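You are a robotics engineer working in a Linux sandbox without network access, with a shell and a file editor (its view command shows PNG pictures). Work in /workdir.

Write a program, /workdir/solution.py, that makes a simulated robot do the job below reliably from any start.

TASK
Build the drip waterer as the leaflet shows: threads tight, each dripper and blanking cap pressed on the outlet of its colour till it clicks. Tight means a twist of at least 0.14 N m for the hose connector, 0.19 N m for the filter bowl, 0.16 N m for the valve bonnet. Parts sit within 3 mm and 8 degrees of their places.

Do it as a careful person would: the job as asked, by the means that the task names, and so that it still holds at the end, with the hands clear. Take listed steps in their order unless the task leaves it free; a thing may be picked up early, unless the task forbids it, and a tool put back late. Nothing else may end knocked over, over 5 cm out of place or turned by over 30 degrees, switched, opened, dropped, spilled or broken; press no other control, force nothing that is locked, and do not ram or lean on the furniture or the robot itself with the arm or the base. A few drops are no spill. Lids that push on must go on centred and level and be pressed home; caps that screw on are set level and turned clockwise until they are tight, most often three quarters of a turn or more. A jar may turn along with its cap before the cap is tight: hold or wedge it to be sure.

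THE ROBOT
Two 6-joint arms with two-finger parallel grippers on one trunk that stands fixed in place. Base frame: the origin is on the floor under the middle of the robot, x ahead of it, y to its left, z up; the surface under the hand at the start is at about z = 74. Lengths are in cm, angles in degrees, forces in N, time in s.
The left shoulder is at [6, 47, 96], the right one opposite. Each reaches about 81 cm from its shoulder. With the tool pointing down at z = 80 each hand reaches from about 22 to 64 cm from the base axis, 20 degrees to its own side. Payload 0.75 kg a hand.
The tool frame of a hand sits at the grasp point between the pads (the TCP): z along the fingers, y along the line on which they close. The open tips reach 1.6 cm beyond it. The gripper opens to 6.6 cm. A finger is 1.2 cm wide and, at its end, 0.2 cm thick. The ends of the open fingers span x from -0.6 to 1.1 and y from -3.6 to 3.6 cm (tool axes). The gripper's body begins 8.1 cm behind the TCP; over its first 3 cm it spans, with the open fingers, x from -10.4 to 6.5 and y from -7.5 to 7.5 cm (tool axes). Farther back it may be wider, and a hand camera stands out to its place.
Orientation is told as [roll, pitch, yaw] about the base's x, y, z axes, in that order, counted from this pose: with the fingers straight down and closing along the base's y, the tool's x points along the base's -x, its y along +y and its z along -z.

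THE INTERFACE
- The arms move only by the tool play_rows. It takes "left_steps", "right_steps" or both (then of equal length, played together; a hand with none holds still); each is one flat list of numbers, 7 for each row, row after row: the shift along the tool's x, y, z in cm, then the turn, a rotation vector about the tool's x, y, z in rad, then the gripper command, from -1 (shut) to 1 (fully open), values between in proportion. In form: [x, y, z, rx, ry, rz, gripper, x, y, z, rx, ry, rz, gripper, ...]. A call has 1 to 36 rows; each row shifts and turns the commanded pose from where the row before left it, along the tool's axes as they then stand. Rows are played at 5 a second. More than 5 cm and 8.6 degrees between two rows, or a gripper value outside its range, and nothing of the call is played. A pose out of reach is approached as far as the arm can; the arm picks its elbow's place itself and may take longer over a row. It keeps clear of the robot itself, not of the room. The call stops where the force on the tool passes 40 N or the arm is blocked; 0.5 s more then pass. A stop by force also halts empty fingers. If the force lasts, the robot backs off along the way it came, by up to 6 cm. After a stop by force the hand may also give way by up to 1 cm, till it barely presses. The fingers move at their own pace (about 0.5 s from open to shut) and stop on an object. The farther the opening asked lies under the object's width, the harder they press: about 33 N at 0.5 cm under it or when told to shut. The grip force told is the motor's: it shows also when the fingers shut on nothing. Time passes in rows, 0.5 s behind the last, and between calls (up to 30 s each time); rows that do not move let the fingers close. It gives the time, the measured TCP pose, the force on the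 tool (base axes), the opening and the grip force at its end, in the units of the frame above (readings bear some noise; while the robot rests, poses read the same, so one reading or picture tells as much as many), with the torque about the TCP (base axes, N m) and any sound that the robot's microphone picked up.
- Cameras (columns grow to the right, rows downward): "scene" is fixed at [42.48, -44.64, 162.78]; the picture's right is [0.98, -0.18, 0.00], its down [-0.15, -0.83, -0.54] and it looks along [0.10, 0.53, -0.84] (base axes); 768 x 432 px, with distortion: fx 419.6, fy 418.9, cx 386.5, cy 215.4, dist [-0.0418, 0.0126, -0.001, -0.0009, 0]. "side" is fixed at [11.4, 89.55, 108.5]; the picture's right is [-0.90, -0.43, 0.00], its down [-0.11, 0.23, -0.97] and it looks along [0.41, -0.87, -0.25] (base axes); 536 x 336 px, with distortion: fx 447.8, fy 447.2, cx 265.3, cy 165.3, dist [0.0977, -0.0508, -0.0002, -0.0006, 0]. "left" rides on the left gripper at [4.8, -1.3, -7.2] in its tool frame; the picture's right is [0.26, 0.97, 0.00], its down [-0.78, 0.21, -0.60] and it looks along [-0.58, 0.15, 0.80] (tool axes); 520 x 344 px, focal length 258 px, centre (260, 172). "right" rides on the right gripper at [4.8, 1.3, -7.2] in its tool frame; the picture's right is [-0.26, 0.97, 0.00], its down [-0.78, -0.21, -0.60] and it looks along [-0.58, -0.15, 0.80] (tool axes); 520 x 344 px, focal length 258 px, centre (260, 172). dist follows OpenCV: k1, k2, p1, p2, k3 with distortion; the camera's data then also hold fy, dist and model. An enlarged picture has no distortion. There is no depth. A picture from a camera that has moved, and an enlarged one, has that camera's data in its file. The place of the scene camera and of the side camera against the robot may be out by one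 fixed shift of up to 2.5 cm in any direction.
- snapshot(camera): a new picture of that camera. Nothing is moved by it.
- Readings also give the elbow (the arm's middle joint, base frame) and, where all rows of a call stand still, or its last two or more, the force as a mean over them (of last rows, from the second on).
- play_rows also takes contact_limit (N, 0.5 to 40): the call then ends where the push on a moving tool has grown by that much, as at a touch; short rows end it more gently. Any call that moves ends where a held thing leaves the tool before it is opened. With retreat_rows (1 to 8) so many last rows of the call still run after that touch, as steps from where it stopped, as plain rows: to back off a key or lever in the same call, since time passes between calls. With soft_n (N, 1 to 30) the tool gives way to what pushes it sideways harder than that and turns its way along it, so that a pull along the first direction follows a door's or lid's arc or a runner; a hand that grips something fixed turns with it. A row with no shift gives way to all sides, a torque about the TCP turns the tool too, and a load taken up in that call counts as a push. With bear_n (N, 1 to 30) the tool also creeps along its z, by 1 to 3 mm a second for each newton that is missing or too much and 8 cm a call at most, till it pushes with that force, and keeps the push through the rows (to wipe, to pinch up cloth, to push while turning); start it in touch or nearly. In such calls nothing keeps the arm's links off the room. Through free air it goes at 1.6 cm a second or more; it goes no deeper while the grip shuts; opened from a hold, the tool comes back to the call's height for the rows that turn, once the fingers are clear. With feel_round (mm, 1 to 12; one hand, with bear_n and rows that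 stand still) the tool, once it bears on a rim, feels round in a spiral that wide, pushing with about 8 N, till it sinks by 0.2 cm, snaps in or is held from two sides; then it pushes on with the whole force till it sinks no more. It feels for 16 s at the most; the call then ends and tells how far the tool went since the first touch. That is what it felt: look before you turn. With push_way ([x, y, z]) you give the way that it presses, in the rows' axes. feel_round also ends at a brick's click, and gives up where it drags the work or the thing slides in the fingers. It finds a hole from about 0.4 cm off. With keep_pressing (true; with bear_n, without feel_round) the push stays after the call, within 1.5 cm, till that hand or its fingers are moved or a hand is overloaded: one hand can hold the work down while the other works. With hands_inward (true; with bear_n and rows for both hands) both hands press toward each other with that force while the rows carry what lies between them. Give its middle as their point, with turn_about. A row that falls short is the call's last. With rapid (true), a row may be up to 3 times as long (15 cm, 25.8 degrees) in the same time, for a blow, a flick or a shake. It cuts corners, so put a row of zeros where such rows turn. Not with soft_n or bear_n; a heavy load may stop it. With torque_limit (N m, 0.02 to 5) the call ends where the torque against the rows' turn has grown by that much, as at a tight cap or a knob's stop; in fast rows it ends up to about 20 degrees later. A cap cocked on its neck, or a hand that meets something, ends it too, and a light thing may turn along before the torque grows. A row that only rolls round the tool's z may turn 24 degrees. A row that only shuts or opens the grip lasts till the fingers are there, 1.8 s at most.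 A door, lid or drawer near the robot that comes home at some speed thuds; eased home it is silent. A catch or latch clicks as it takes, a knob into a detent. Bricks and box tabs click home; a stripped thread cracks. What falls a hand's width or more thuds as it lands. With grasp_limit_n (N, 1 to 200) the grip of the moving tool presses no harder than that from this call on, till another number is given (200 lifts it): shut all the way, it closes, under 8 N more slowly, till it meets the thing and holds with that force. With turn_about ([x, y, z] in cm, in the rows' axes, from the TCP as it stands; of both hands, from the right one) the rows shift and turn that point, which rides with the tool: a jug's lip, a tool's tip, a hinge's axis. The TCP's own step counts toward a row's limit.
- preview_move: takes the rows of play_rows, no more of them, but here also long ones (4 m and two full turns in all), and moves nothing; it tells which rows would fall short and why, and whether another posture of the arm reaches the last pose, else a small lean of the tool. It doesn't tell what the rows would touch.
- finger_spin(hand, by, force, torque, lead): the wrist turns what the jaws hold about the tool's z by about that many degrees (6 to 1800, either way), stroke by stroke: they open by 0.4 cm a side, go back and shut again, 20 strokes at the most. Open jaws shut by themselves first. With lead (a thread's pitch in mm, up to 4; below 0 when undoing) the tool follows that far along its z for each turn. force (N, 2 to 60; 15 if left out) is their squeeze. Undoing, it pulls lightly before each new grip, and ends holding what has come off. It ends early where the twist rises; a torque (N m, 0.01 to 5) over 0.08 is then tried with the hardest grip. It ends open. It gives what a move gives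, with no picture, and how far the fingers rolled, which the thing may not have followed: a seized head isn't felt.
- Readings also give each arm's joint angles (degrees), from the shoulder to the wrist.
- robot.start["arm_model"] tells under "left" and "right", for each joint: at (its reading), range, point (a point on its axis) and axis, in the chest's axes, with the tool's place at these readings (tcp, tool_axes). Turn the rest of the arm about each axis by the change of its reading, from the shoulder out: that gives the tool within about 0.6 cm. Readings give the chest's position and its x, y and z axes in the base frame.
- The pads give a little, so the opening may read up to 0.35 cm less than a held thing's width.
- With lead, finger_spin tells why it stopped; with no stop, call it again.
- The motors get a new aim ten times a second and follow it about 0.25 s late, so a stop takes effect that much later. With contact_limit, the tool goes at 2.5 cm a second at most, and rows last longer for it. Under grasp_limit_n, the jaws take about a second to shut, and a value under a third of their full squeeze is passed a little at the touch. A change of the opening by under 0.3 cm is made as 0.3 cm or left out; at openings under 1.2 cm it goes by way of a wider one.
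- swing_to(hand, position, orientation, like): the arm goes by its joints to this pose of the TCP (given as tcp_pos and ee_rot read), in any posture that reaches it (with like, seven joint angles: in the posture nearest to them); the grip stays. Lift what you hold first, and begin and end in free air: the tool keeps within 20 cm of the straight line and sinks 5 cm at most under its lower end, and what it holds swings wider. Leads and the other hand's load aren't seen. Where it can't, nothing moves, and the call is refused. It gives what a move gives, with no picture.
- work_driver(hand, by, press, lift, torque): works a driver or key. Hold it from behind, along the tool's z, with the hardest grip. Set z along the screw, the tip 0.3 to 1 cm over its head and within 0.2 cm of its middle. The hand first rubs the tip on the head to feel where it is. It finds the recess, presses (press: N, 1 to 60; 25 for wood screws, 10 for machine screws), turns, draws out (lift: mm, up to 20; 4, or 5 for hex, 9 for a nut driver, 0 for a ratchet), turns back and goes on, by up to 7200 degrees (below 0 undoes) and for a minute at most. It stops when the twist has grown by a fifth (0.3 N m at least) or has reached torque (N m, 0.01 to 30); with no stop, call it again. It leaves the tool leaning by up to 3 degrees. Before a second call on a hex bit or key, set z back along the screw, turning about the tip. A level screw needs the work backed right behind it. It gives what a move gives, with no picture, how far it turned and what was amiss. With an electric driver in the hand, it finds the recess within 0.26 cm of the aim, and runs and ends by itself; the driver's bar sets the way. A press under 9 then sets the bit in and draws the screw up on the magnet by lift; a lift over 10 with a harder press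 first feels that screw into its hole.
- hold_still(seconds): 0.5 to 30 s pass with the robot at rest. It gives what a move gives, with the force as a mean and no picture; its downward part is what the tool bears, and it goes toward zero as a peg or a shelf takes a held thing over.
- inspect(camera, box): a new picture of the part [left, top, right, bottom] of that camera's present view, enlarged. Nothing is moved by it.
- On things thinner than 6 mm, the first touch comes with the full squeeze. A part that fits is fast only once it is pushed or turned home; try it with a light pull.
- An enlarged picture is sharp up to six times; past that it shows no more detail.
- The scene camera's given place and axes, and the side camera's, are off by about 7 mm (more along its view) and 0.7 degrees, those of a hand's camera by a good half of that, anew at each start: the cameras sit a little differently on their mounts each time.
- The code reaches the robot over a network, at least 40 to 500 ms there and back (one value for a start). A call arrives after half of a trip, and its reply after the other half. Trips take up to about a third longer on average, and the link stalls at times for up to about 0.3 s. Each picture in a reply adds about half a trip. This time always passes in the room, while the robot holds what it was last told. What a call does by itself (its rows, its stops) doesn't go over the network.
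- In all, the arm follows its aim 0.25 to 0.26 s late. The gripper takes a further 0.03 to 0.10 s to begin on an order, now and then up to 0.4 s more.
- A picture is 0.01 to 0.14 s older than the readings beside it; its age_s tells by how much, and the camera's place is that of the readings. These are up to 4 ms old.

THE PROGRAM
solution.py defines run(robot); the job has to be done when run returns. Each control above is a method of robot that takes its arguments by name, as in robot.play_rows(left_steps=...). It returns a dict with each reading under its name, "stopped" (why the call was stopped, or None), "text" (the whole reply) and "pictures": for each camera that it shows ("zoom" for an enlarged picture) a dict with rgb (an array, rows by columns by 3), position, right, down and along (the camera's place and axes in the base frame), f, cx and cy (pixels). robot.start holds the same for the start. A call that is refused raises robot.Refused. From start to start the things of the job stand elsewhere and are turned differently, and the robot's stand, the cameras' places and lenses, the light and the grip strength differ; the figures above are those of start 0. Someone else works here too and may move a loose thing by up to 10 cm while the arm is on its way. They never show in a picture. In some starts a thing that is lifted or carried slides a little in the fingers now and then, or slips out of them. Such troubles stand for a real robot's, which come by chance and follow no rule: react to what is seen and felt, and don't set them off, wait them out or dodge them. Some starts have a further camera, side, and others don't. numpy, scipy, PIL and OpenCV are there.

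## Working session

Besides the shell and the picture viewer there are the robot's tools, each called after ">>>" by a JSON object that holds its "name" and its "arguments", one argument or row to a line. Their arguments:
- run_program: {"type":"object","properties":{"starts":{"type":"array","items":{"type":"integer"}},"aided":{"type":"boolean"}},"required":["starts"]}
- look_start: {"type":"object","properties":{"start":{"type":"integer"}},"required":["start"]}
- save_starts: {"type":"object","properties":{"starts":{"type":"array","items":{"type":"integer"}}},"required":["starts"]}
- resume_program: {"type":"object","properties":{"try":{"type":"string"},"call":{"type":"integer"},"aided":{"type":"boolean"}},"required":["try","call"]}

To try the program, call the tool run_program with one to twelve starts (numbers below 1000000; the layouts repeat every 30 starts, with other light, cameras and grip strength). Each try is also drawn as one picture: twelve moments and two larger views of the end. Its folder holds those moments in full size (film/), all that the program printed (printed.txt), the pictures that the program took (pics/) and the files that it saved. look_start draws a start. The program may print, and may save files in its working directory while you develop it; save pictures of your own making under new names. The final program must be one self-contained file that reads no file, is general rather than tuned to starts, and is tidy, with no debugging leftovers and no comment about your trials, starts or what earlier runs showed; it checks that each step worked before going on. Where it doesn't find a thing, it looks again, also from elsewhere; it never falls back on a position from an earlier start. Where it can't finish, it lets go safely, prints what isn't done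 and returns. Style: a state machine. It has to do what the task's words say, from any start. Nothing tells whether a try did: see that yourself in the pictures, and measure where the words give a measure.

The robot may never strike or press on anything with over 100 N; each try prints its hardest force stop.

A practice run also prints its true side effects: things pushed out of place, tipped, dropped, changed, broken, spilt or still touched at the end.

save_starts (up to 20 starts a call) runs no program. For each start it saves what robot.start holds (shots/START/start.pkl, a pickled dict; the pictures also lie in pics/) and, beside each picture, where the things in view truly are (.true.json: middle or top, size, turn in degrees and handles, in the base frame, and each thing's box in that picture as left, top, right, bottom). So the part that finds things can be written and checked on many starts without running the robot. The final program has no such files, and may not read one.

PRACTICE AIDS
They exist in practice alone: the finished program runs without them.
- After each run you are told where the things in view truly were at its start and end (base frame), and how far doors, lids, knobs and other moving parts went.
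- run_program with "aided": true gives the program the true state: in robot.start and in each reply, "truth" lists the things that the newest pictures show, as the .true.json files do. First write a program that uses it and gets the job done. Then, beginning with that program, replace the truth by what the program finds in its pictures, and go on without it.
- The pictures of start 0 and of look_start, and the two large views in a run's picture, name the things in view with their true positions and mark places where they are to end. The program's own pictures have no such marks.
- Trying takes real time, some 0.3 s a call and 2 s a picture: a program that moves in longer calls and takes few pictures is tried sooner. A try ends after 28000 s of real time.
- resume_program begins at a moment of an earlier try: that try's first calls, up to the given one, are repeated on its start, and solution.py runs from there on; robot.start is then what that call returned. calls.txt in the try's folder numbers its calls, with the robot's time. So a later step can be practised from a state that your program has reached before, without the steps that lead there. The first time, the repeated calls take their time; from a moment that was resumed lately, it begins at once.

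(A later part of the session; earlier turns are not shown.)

>>> {"name": "run_program", "arguments": {
  "starts": [1041,1042,1043,1044,1045,1046,1047,1048,1049]
}}

```text
start 1041: the program ran to its end; ended at 1802 s after 1146 calls; force stops 0; side effects: none; picture: runs/047_start1041/film.png
truly, at the start (base frame, cm): drip manifold middle [58.1, 10.0, 77.5], turned -96.0 degrees; filter screen middle [57.0, 41.5, 76.6], turned -105.0 degrees; valve piston middle [67.6, 34.1, 75.7], turned -108.0 degrees; valve spring middle [59.5, 30.8, 75.0], turned -109.0 degrees; filter bowl middle [54.4, 49.4, 77.1], turned -71.0 degrees; valve bonnet middle [76.9, 52.4, 76.5], turned -111.0 degrees; hose connector middle [44.2, 32.3, 76.1], turned -77.0 degrees; blue dripper middle [49.6, -18.3, 75.5], turned -83.0 degrees; yellow dripper middle [57.2, -16.1, 75.5], turned -96.0 degrees; green dripper middle [48.3, -24.9, 75.5], turned -111.0 degrees; red dripper middle [64.4, -23.4, 75.5], turned -101.0 degrees; blanking cap middle [61.6, -17.3, 74.9], turned -116.0 degrees; blanking cap middle [57.7, -23.0, 74.9], turned -65.0 degrees
truly, at the end (base frame, cm): drip manifold middle [46.0, 8.7, 77.5], turned -87.0 degrees; filter screen middle [45.7, 16.6, 82.4], turned -144.0 degrees; valve piston middle [46.0, 9.9, 81.5], turned -109.0 degrees; valve spring middle [46.0, 9.9, 83.2], turned -66.0 degrees; filter bowl middle [45.7, 16.7, 82.9], turned -104.0 degrees; valve bonnet middle [46.0, 9.9, 82.4], turned -168.0 degrees; hose connector middle [45.3, 23.5, 82.0], turned -117.0 degrees; blue dripper middle [48.9, 3.8, 81.4], turned -87.0 degrees; yellow dripper middle [49.3, -5.4, 81.4], turned -72.0 degrees; green dripper middle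 [43.9, -1.0, 81.4], turned -89.0 degrees; red dripper middle [44.1, -5.6, 81.4], turned -54.0 degrees; blanking cap middle [49.1, -0.8, 80.7], turned -69.0 degrees; blanking cap middle [43.7, 3.6, 80.7], turned -37.0 degrees

start 1042: the program ran to its end; ended at 1896 s after 957 calls; force stops 0; side effects: none; picture: runs/047_start1042/film.png
truly, at the start (base frame, cm): drip manifold middle [53.4, 6.4, 77.5], turned -111.0 degrees; filter screen middle [46.7, 30.6, 76.6], turned -92.0 degrees; valve piston middle [59.8, 30.7, 75.7], turned -77.0 degrees; valve spring middle [59.6, 40.8, 75.0], turned -73.0 degrees; filter bowl middle [39.5, 39.8, 77.1], turned -80.0 degrees; valve bonnet middle [59.5, 49.1, 76.5], turned -101.0 degrees; hose connector middle [39.4, 33.6, 76.1], turned -87.0 degrees; blue dripper middle [66.2, -25.7, 75.5], turned -100.0 degrees; yellow dripper middle [48.7, -15.3, 75.5], turned -122.0 degrees; green dripper middle [50.3, -31.5, 75.5], turned -117.0 degrees; red dripper middle [53.4, -21.5, 75.5], turned -88.0 degrees; blanking cap middle [62.2, -17.2, 74.9], turned -95.0 degrees; blanking cap middle [61.5, -29.4, 74.9], turned -121.0 degrees
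truly, at the end (base frame, cm): drip manifold middle [45.3, 7.8, 77.5], turned -98.0 degrees; filter screen middle [46.3, 15.7, 82.4], turned -105.0 degrees; valve piston middle [45.4, 9.0, 81.5], turned -11.0 degrees; valve spring middle [45.4, 8.9, 83.2], turned -109.0 degrees; filter bowl middle [46.4, 15.8, 82.9], turned -82.0 degrees; valve bonnet middle [45.5, 9.0, 82.4], turned -176.0 degrees; hose connector middle [47.3, 22.5, 82.0], turned -150.0 degrees; blue dripper middle [47.2, 2.5, 81.4], turned -48.0 degrees; yellow dripper middle [46.0, -6.6, 81.4], turned -122.0 degrees; green dripper middle [41.5, -1.3, 81.4], turned -84.0 degrees; red dripper middle [40.8, -5.9, 81.4], turned -63.0 degrees; blanking cap middle [46.6, -2.0, 80.7], turned -54.0 degrees; blanking cap middle [42.1, 3.2, 80.7], turned -61.0 degrees

start 1043: the program ran to its end; ended at 1745 s after 1138 calls; force stops 0; side effects: none; picture: runs/047_start1043/film.png
truly, at the start (base frame, cm): drip manifold middle [59.6, 10.1, 77.5], turned -105.0 degrees; filter screen middle [49.9, 39.2, 76.6], turned -76.0 degrees; valve piston middle [56.9, 37.9, 75.7], turned -108.0 degrees; valve spring middle [58.8, 45.4, 75.0], turned -89.0 degrees; filter bowl middle [64.2, 43.4, 77.1], turned -99.0 degrees; valve bonnet middle [54.7, 54.4, 76.5], turned -88.0 degrees; hose connector middle [42.1, 35.9, 76.1], turned -64.0 degrees; blue dripper middle [45.3, -11.2, 75.5], turned -89.0 degrees; yellow dripper middle [37.2, -8.8, 75.5], turned -79.0 degrees; green dripper middle [60.5, -23.6, 75.5], turned -121.0 degrees; red dripper middle [62.4, -16.6, 75.5], turned -62.0 degrees; blanking cap middle [64.4, -12.0, 74.9], turned -69.0 degrees; blanking cap middle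 [56.3, -30.2, 74.9], turned -50.0 degrees
truly, at the end (base frame, cm): drip manifold middle [46.2, 7.2, 77.5], turned -85.0 degrees; filter screen middle [45.6, 15.1, 82.4], turned -102.0 degrees; valve piston middle [46.1, 8.3, 81.5], turned -159.0 degrees; valve spring middle [46.2, 8.3, 83.2], turned -131.0 degrees; filter bowl middle [45.5, 15.1, 82.9], turned -130.0 degrees; valve bonnet middle [46.1, 8.4, 82.4], turned -139.0 degrees; hose connector middle [45.0, 21.9, 82.0], turned -99.0 degrees; blue dripper middle [49.2, 2.4, 81.4], turned -91.0 degrees; yellow dripper middle [50.0, -6.8, 81.4], turned -64.0 degrees; green dripper middle [44.4, -2.6, 81.4], turned -85.0 degrees; red dripper middle [44.8, -7.2, 81.4], turned -35.0 degrees; blanking cap middle [49.6, -2.2, 80.7], turned -74.0 degrees; blanking cap middle [44.0, 2.0, 80.7], turned -17.0 degrees

start 1044: the program ran to its end; ended at 1664 s after 1002 calls; force stops 0; side effects: none; picture: runs/047_start1044/film.png
truly, at the start (base frame, cm): drip manifold middle [54.7, 12.6, 77.5], turned -115.0 degrees; filter screen middle [44.4, 35.8, 76.6], turned -109.0 degrees; valve piston middle [63.3, 34.5, 75.7], turned -72.0 degrees; valve spring middle [68.4, 34.2, 75.0], turned -106.0 degrees; filter bowl middle [63.9, 42.4, 77.1], turned -104.0 degrees; valve bonnet middle [54.3, 48.4, 76.5], turned -65.0 degrees; hose connector middle [56.5, 35.6, 76.1], turned -72.0 degrees; blue dripper middle [54.9, -19.7, 75.5], turned -79.0 degrees; yellow dripper middle [37.3, -8.5, 75.5], turned -92.0 degrees; green dripper middle [47.6, -18.0, 75.5], turned -113.0 degrees; red dripper middle [61.2, -10.7, 75.5], turned -64.0 degrees; blanking cap middle [66.5, -9.5,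 74.9], turned -124.0 degrees; blanking cap middle [56.6, -31.7, 74.9], turned -51.0 degrees
truly, at the end (base frame, cm): drip manifold middle [44.2, 11.4, 77.5], turned -111.0 degrees; filter screen middle [47.0, 18.8, 82.4], turned -127.0 degrees; valve piston middle [44.6, 12.5, 81.5], turned -102.0 degrees; valve spring middle [44.6, 12.5, 83.2], turned -152.0 degrees; filter bowl middle [47.1, 18.9, 82.9], turned -129.0 degrees; valve bonnet middle [44.6, 12.6, 82.4], turned -135.0 degrees; hose connector middle [49.5, 25.3, 82.0], turned -149.0 degrees; blue dripper middle [44.9, 5.8, 81.4], turned -51.0 degrees; yellow dripper middle [41.6, -2.8, 81.4], turned -112.0 degrees; green dripper middle [38.4, 3.4, 81.4], turned -90.0 degrees; red dripper middle [36.7, -0.9, 81.4], turned -41.0 degrees; blanking cap middle [43.2, 1.5, 80.7], turned -74.0 degrees; blanking cap middle [40.0, 7.7, 80.7], turned -11.0 degrees

start 1045: the program ran to its end; ended at 1517 s after 895 calls; force stops 0; side effects: none; picture: runs/047_start1045/film.png
truly, at the start (base frame, cm): drip manifold middle [49.9, 13.1, 77.5], turned -106.0 degrees; filter screen middle [47.3, 39.6, 76.6], turned -94.0 degrees; valve piston middle [63.0, 38.2, 75.7], turned -118.0 degrees; valve spring middle [55.0, 40.2, 75.0], turned -88.0 degrees; filter bowl middle [39.1, 41.6, 77.1], turned -111.0 degrees; valve bonnet middle [52.1, 49.1, 76.5], turned -117.0 degrees; hose connector middle [55.2, 35.4, 76.1], turned -74.0 degrees; blue dripper middle [45.1, -12.9, 75.5], turned -85.0 degrees; yellow dripper middle [39.5, -15.6, 75.5], turned -89.0 degrees; green dripper middle [47.6, -29.9, 75.5], turned -80.0 degrees; red dripper middle [53.7, -25.9, 75.5], turned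 -102.0 degrees; blanking cap middle [59.2, -14.2, 74.9], turned -97.0 degrees; blanking cap middle [66.9, -21.6, 74.9], turned -88.0 degrees
truly, at the end (base frame, cm): drip manifold middle [44.7, 10.9, 77.5], turned -102.0 degrees; filter screen middle [46.4, 18.7, 82.4], turned -115.0 degrees; valve piston middle [44.9, 12.0, 81.5], turned -139.0 degrees; valve spring middle [45.0, 12.0, 83.2], turned -36.0 degrees; filter bowl middle [46.4, 18.7, 82.9], turned -133.0 degrees; valve bonnet middle [44.9, 12.1, 82.4], turned 166.0 degrees; hose connector middle [47.8, 25.3, 82.0], turned -149.0 degrees; blue dripper middle [46.2, 5.4, 81.4], turned -75.0 degrees; yellow dripper middle [44.2, -3.5, 81.4], turned -83.0 degrees; green dripper middle [40.1, 2.1, 81.4], turned -46.0 degrees; red dripper middle [39.1, -2.4, 81.4], turned -73.0 degrees; blanking cap middle [41.1, 6.6, 80.7], turned -62.0 degrees; blanking cap middle [45.2, 1.0, 80.7], turned -52.0 degrees

start 1046: the program ran to its end; ended at 1542 s after 977 calls; force stops 0; side effects: none; picture: runs/047_start1046/film.png
truly, at the start (base frame, cm): drip manifold middle [49.4, 15.0, 77.5], turned -86.0 degrees; filter screen middle [55.1, 40.6, 76.6], turned -98.0 degrees; valve piston middle [63.3, 40.8, 75.7], turned -96.0 degrees; valve spring middle [53.4, 50.9, 75.0], turned -125.0 degrees; filter bowl middle [40.2, 54.9, 77.1], turned -57.0 degrees; valve bonnet middle [68.5, 54.6, 76.5], turned -116.0 degrees; hose connector middle [36.2, 27.8, 76.1], turned -130.0 degrees; blue dripper middle [64.0, -14.6, 75.5], turned -129.0 degrees; yellow dripper middle [36.4, -4.5, 75.5], turned -71.0 degrees; green dripper middle [39.8, -14.6, 75.5], turned -73.0 degrees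; red dripper middle [48.7, -12.0, 75.5], turned -92.0 degrees; blanking cap middle [56.8, -11.9, 74.9], turned -61.0 degrees; blanking cap middle [51.5, -20.6, 74.9], turned -85.0 degrees
truly, at the end (base frame, cm): drip manifold middle [41.8, 8.6, 77.5], turned -80.0 degrees; filter screen middle [40.4, 16.4, 82.4], turned -128.0 degrees; valve piston middle [41.6, 9.7, 81.5], turned -84.0 degrees; valve spring middle [41.6, 9.7, 83.2], turned -173.0 degrees; filter bowl middle [40.4, 16.4, 82.9], turned -104.0 degrees; valve bonnet middle [41.6, 9.8, 82.4], turned -154.0 degrees; hose connector middle [39.2, 23.1, 82.0], turned -137.0 degrees; blue dripper middle [45.3, 4.1, 81.4], turned -95.0 degrees; yellow dripper middle [47.0, -4.9, 81.4], turned -35.0 degrees; green dripper middle [41.0, -1.3, 81.4], turned -77.0 degrees; red dripper middle [41.8, -5.9, 81.4], turned -132.0 degrees; blanking cap middle [46.1, -0.4, 80.7], turned -39.0 degrees; blanking cap middle [40.2, 3.2, 80.7], turned -54.0 degrees

start 1047: the program ran to its end; ended at 1750 s after 1049 calls; force stops 0; side effects: none; picture: runs/047_start1047/film.png
truly, at the start (base frame, cm): drip manifold middle [54.0, 17.4, 77.5], turned -65.0 degrees; filter screen middle [47.0, 40.7, 76.6], turned -68.0 degrees; valve piston middle [70.4, 29.4, 75.7], turned -90.0 degrees; valve spring middle [54.4, 50.2, 75.0], turned -103.0 degrees; filter bowl middle [45.0, 48.4, 77.1], turned -84.0 degrees; valve bonnet middle [70.5, 59.0, 76.5], turned -125.0 degrees; hose connector middle [62.1, 41.5, 76.1], turned -107.0 degrees; blue dripper middle [66.8, -17.8, 75.5], turned -93.0 degrees; yellow dripper middle [46.5, -5.1, 75.5], turned -99.0 degrees; green dripper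 middle [44.6, -21.4, 75.5], turned -89.0 degrees; red dripper middle [58.6, -12.7, 75.5], turned -124.0 degrees; blanking cap middle [57.9, -7.6, 74.9], turned -101.0 degrees; blanking cap middle [54.6, -27.2, 74.9], turned -59.0 degrees
truly, at the end (base frame, cm): drip manifold middle [44.4, 6.3, 77.5], turned -55.0 degrees; filter screen middle [39.9, 12.9, 82.4], turned -129.0 degrees; valve piston middle [43.8, 7.3, 81.5], turned -53.0 degrees; valve spring middle [43.8, 7.3, 83.2], turned -155.0 degrees; filter bowl middle [39.9, 12.9, 82.9], turned -129.0 degrees; valve bonnet middle [43.8, 7.3, 82.4], turned -174.0 degrees; hose connector middle [36.0, 18.5, 82.0], turned -153.0 degrees; blue dripper middle [49.4, 3.7, 81.4], turned -66.0 degrees; yellow dripper middle [54.7, -3.8, 81.4], turned -98.0 degrees; green dripper middle [47.8, -3.0, 81.4], turned -76.0 degrees; red dripper middle [50.5, -6.8, 81.4], turned -114.0 degrees; blanking cap middle [45.2, 0.8, 80.7], turned -56.0 degrees; blanking cap middle [52.1, 0.0, 80.7], turned -35.0 degrees

start 1048: the program ran to its end; ended at 1477 s after 971 calls; force stops 0; side effects: none; picture: runs/047_start1048/film.png
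truly, at the start (base frame, cm): drip manifold middle [48.8, 7.0, 77.5], turned -100.0 degrees; filter screen middle [51.5, 38.8, 76.6], turned -106.0 degrees; valve piston middle [56.5, 29.1, 75.7], turned -127.0 degrees; valve spring middle [61.3, 34.8, 75.0], turned -66.0 degrees; filter bowl middle [64.2, 41.4, 77.1], turned -102.0 degrees; valve bonnet middle [54.7, 48.7, 76.5], turned -115.0 degrees; hose connector middle [44.6, 30.5, 76.1], turned -96.0 degrees; blue dripper middle [63.8, -16.7, 75.5], turned -92.0 degrees; yellow dripper middle [63.1, -9.6, 75.5], turned -82.0 degrees; green dripper middle [51.7, -28.2, 75.5], turned -70.0 degrees; red dripper middle [52.8, -22.4, 75.5], turned -102.0 degrees; blanking cap middle [53.9, -14.4, 74.9], turned -109.0 degrees; blanking cap middle [59.1, -34.3, 74.9], turned -76.0 degrees
truly, at the end (base frame, cm): drip manifold middle [45.5, 7.9, 77.5], turned -96.0 degrees; filter screen middle [46.2, 15.9, 82.4], turned -135.0 degrees; valve piston middle [45.6, 9.1, 81.5], turned -177.0 degrees; valve spring middle [45.6, 9.1, 83.2], turned -99.0 degrees; filter bowl middle [46.3, 15.9, 82.9], turned -131.0 degrees; valve bonnet middle [45.6, 9.1, 82.4], turned -163.0 degrees; hose connector middle [46.9, 22.7, 82.0], turned -146.0 degrees; blue dripper middle [47.6, 2.7, 81.4], turned -54.0 degrees; yellow dripper middle [46.7, -6.5, 81.4], turned -43.0 degrees; green dripper middle [42.0, -1.4, 81.4], turned -49.0 degrees; red dripper middle [41.6, -6.0, 81.4], turned -80.0 degrees; blanking cap middle [47.2, -1.9, 80.7], turned -95.0 degrees; blanking cap middle [42.4, 3.2, 80.7], turned -35.0 degrees

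start 1049: the program ran to its end; ended at 1656 s after 983 calls; force stops 0; side effects: none; picture: runs/047_start1049/film.png
truly, at the start (base frame, cm): drip manifold middle [50.1, 13.5, 77.5], turned -94.0 degrees; filter screen middle [45.6, 44.2, 76.6], turned -103.0 degrees; valve piston middle [61.8, 38.0, 75.7], turned -109.0 degrees; valve spring middle [70.3, 38.3, 75.0], turned -83.0 degrees; filter bowl middle [42.3, 51.9, 77.1], turned -101.0 degrees; valve bonnet middle [72.9, 44.6, 76.5], turned -101.0 degrees; hose connector middle [56.1, 36.2, 76.1], turned -103.0 degrees; blue dripper middle [64.6, -18.4, 75.5], turned -128.0 degrees; yellow dripper middle [43.2, -10.6, 75.5], turned -115.0 degrees; green dripper middle [52.9, -29.8, 75.5], turned -77.0 degrees; red dripper middle [48.7, -22.6, 75.5], turned -78.0 degrees; blanking cap middle [59.8, -17.8, 74.9], turned -94.0 degrees; blanking cap middle [70.0, -19.0, 74.9], turned -128.0 degrees
truly, at the end (base frame, cm): drip manifold middle [44.0, 10.4, 77.5], turned -90.0 degrees; filter screen middle [44.0, 18.3, 82.4], turned -144.0 degrees; valve piston middle [43.9, 11.6, 81.5], turned -121.0 degrees; valve spring middle [44.0, 11.6, 83.2], turned -115.0 degrees; filter bowl middle [44.0, 18.4, 82.9], turned -150.0 degrees; valve bonnet middle [44.0, 11.6, 82.4], turned 179.0 degrees; hose connector middle [44.0, 25.2, 82.0], turned -176.0 degrees; blue dripper middle [46.5, 5.4, 81.4], turned -85.0 degrees; yellow dripper middle [46.5, -3.8, 81.4], turned -143.0 degrees; green dripper middle [41.3, 0.8, 81.4], turned -43.0 degrees; red dripper middle [41.3, -3.8, 81.4], turned -55.0 degrees; blanking cap middle [41.3, 5.4, 80.7], turned -44.0 degrees; blanking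 cap middle [46.5, 0.8, 80.7], turned -70.0 degrees
```

```bash
cd /workdir; ls runs/047_start1049; for d in runs/045_* runs/046_* runs/047_*; do s=$(wc -c < $d/printed.txt 2>/dev/null); [ "${s:-0}" -gt 1 ] && { echo "$d: $(head -c 300 $d/printed.txt)"; }; done; echo "--- calls sample"; sed -n 200,204p runs/047_start1049/calls.txt | cut -c1-220; echo "--- words"; grep -ihoE "thud[a-z]*|left the tool|slip[a-z]*|crack[a-z]*|blocked|refused" runs/04[567]_*/calls.txt | sort | uniq -c; cat src/*.py | diff -q - solution.py && echo "solution unchanged"
```

```text
calls.txt
film
film.png
pics
printed.txt
solution.py
--- calls sample
200 324.0 s play_rows
201 324.9 s play_rows
202 326.7 s play_rows
203 335.9 s play_rows
204 337.6 s play_rows
--- words
solution unchanged
```

View /workdir/runs/047_start1042/film.png

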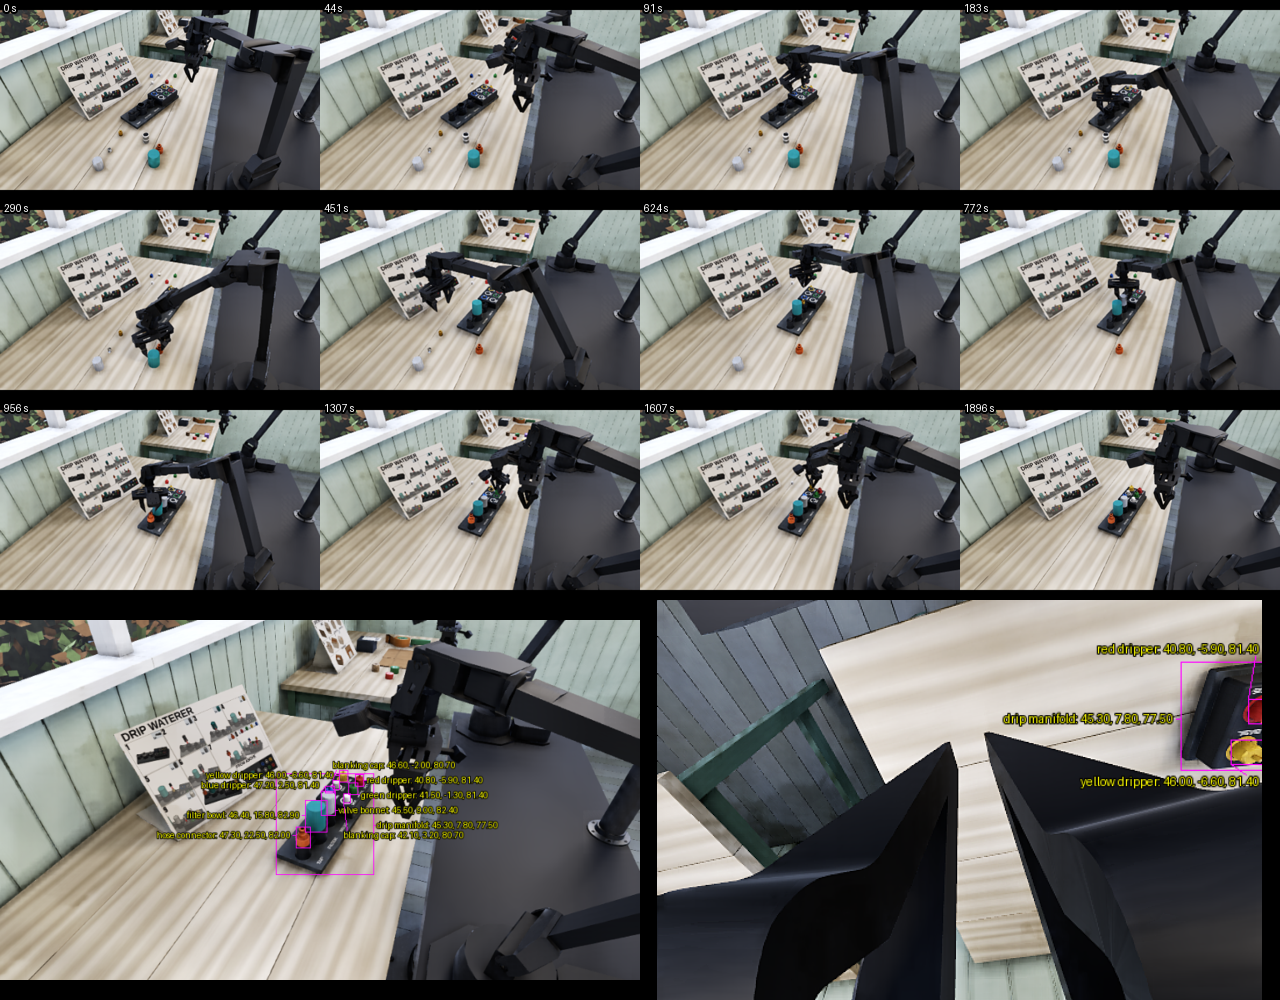

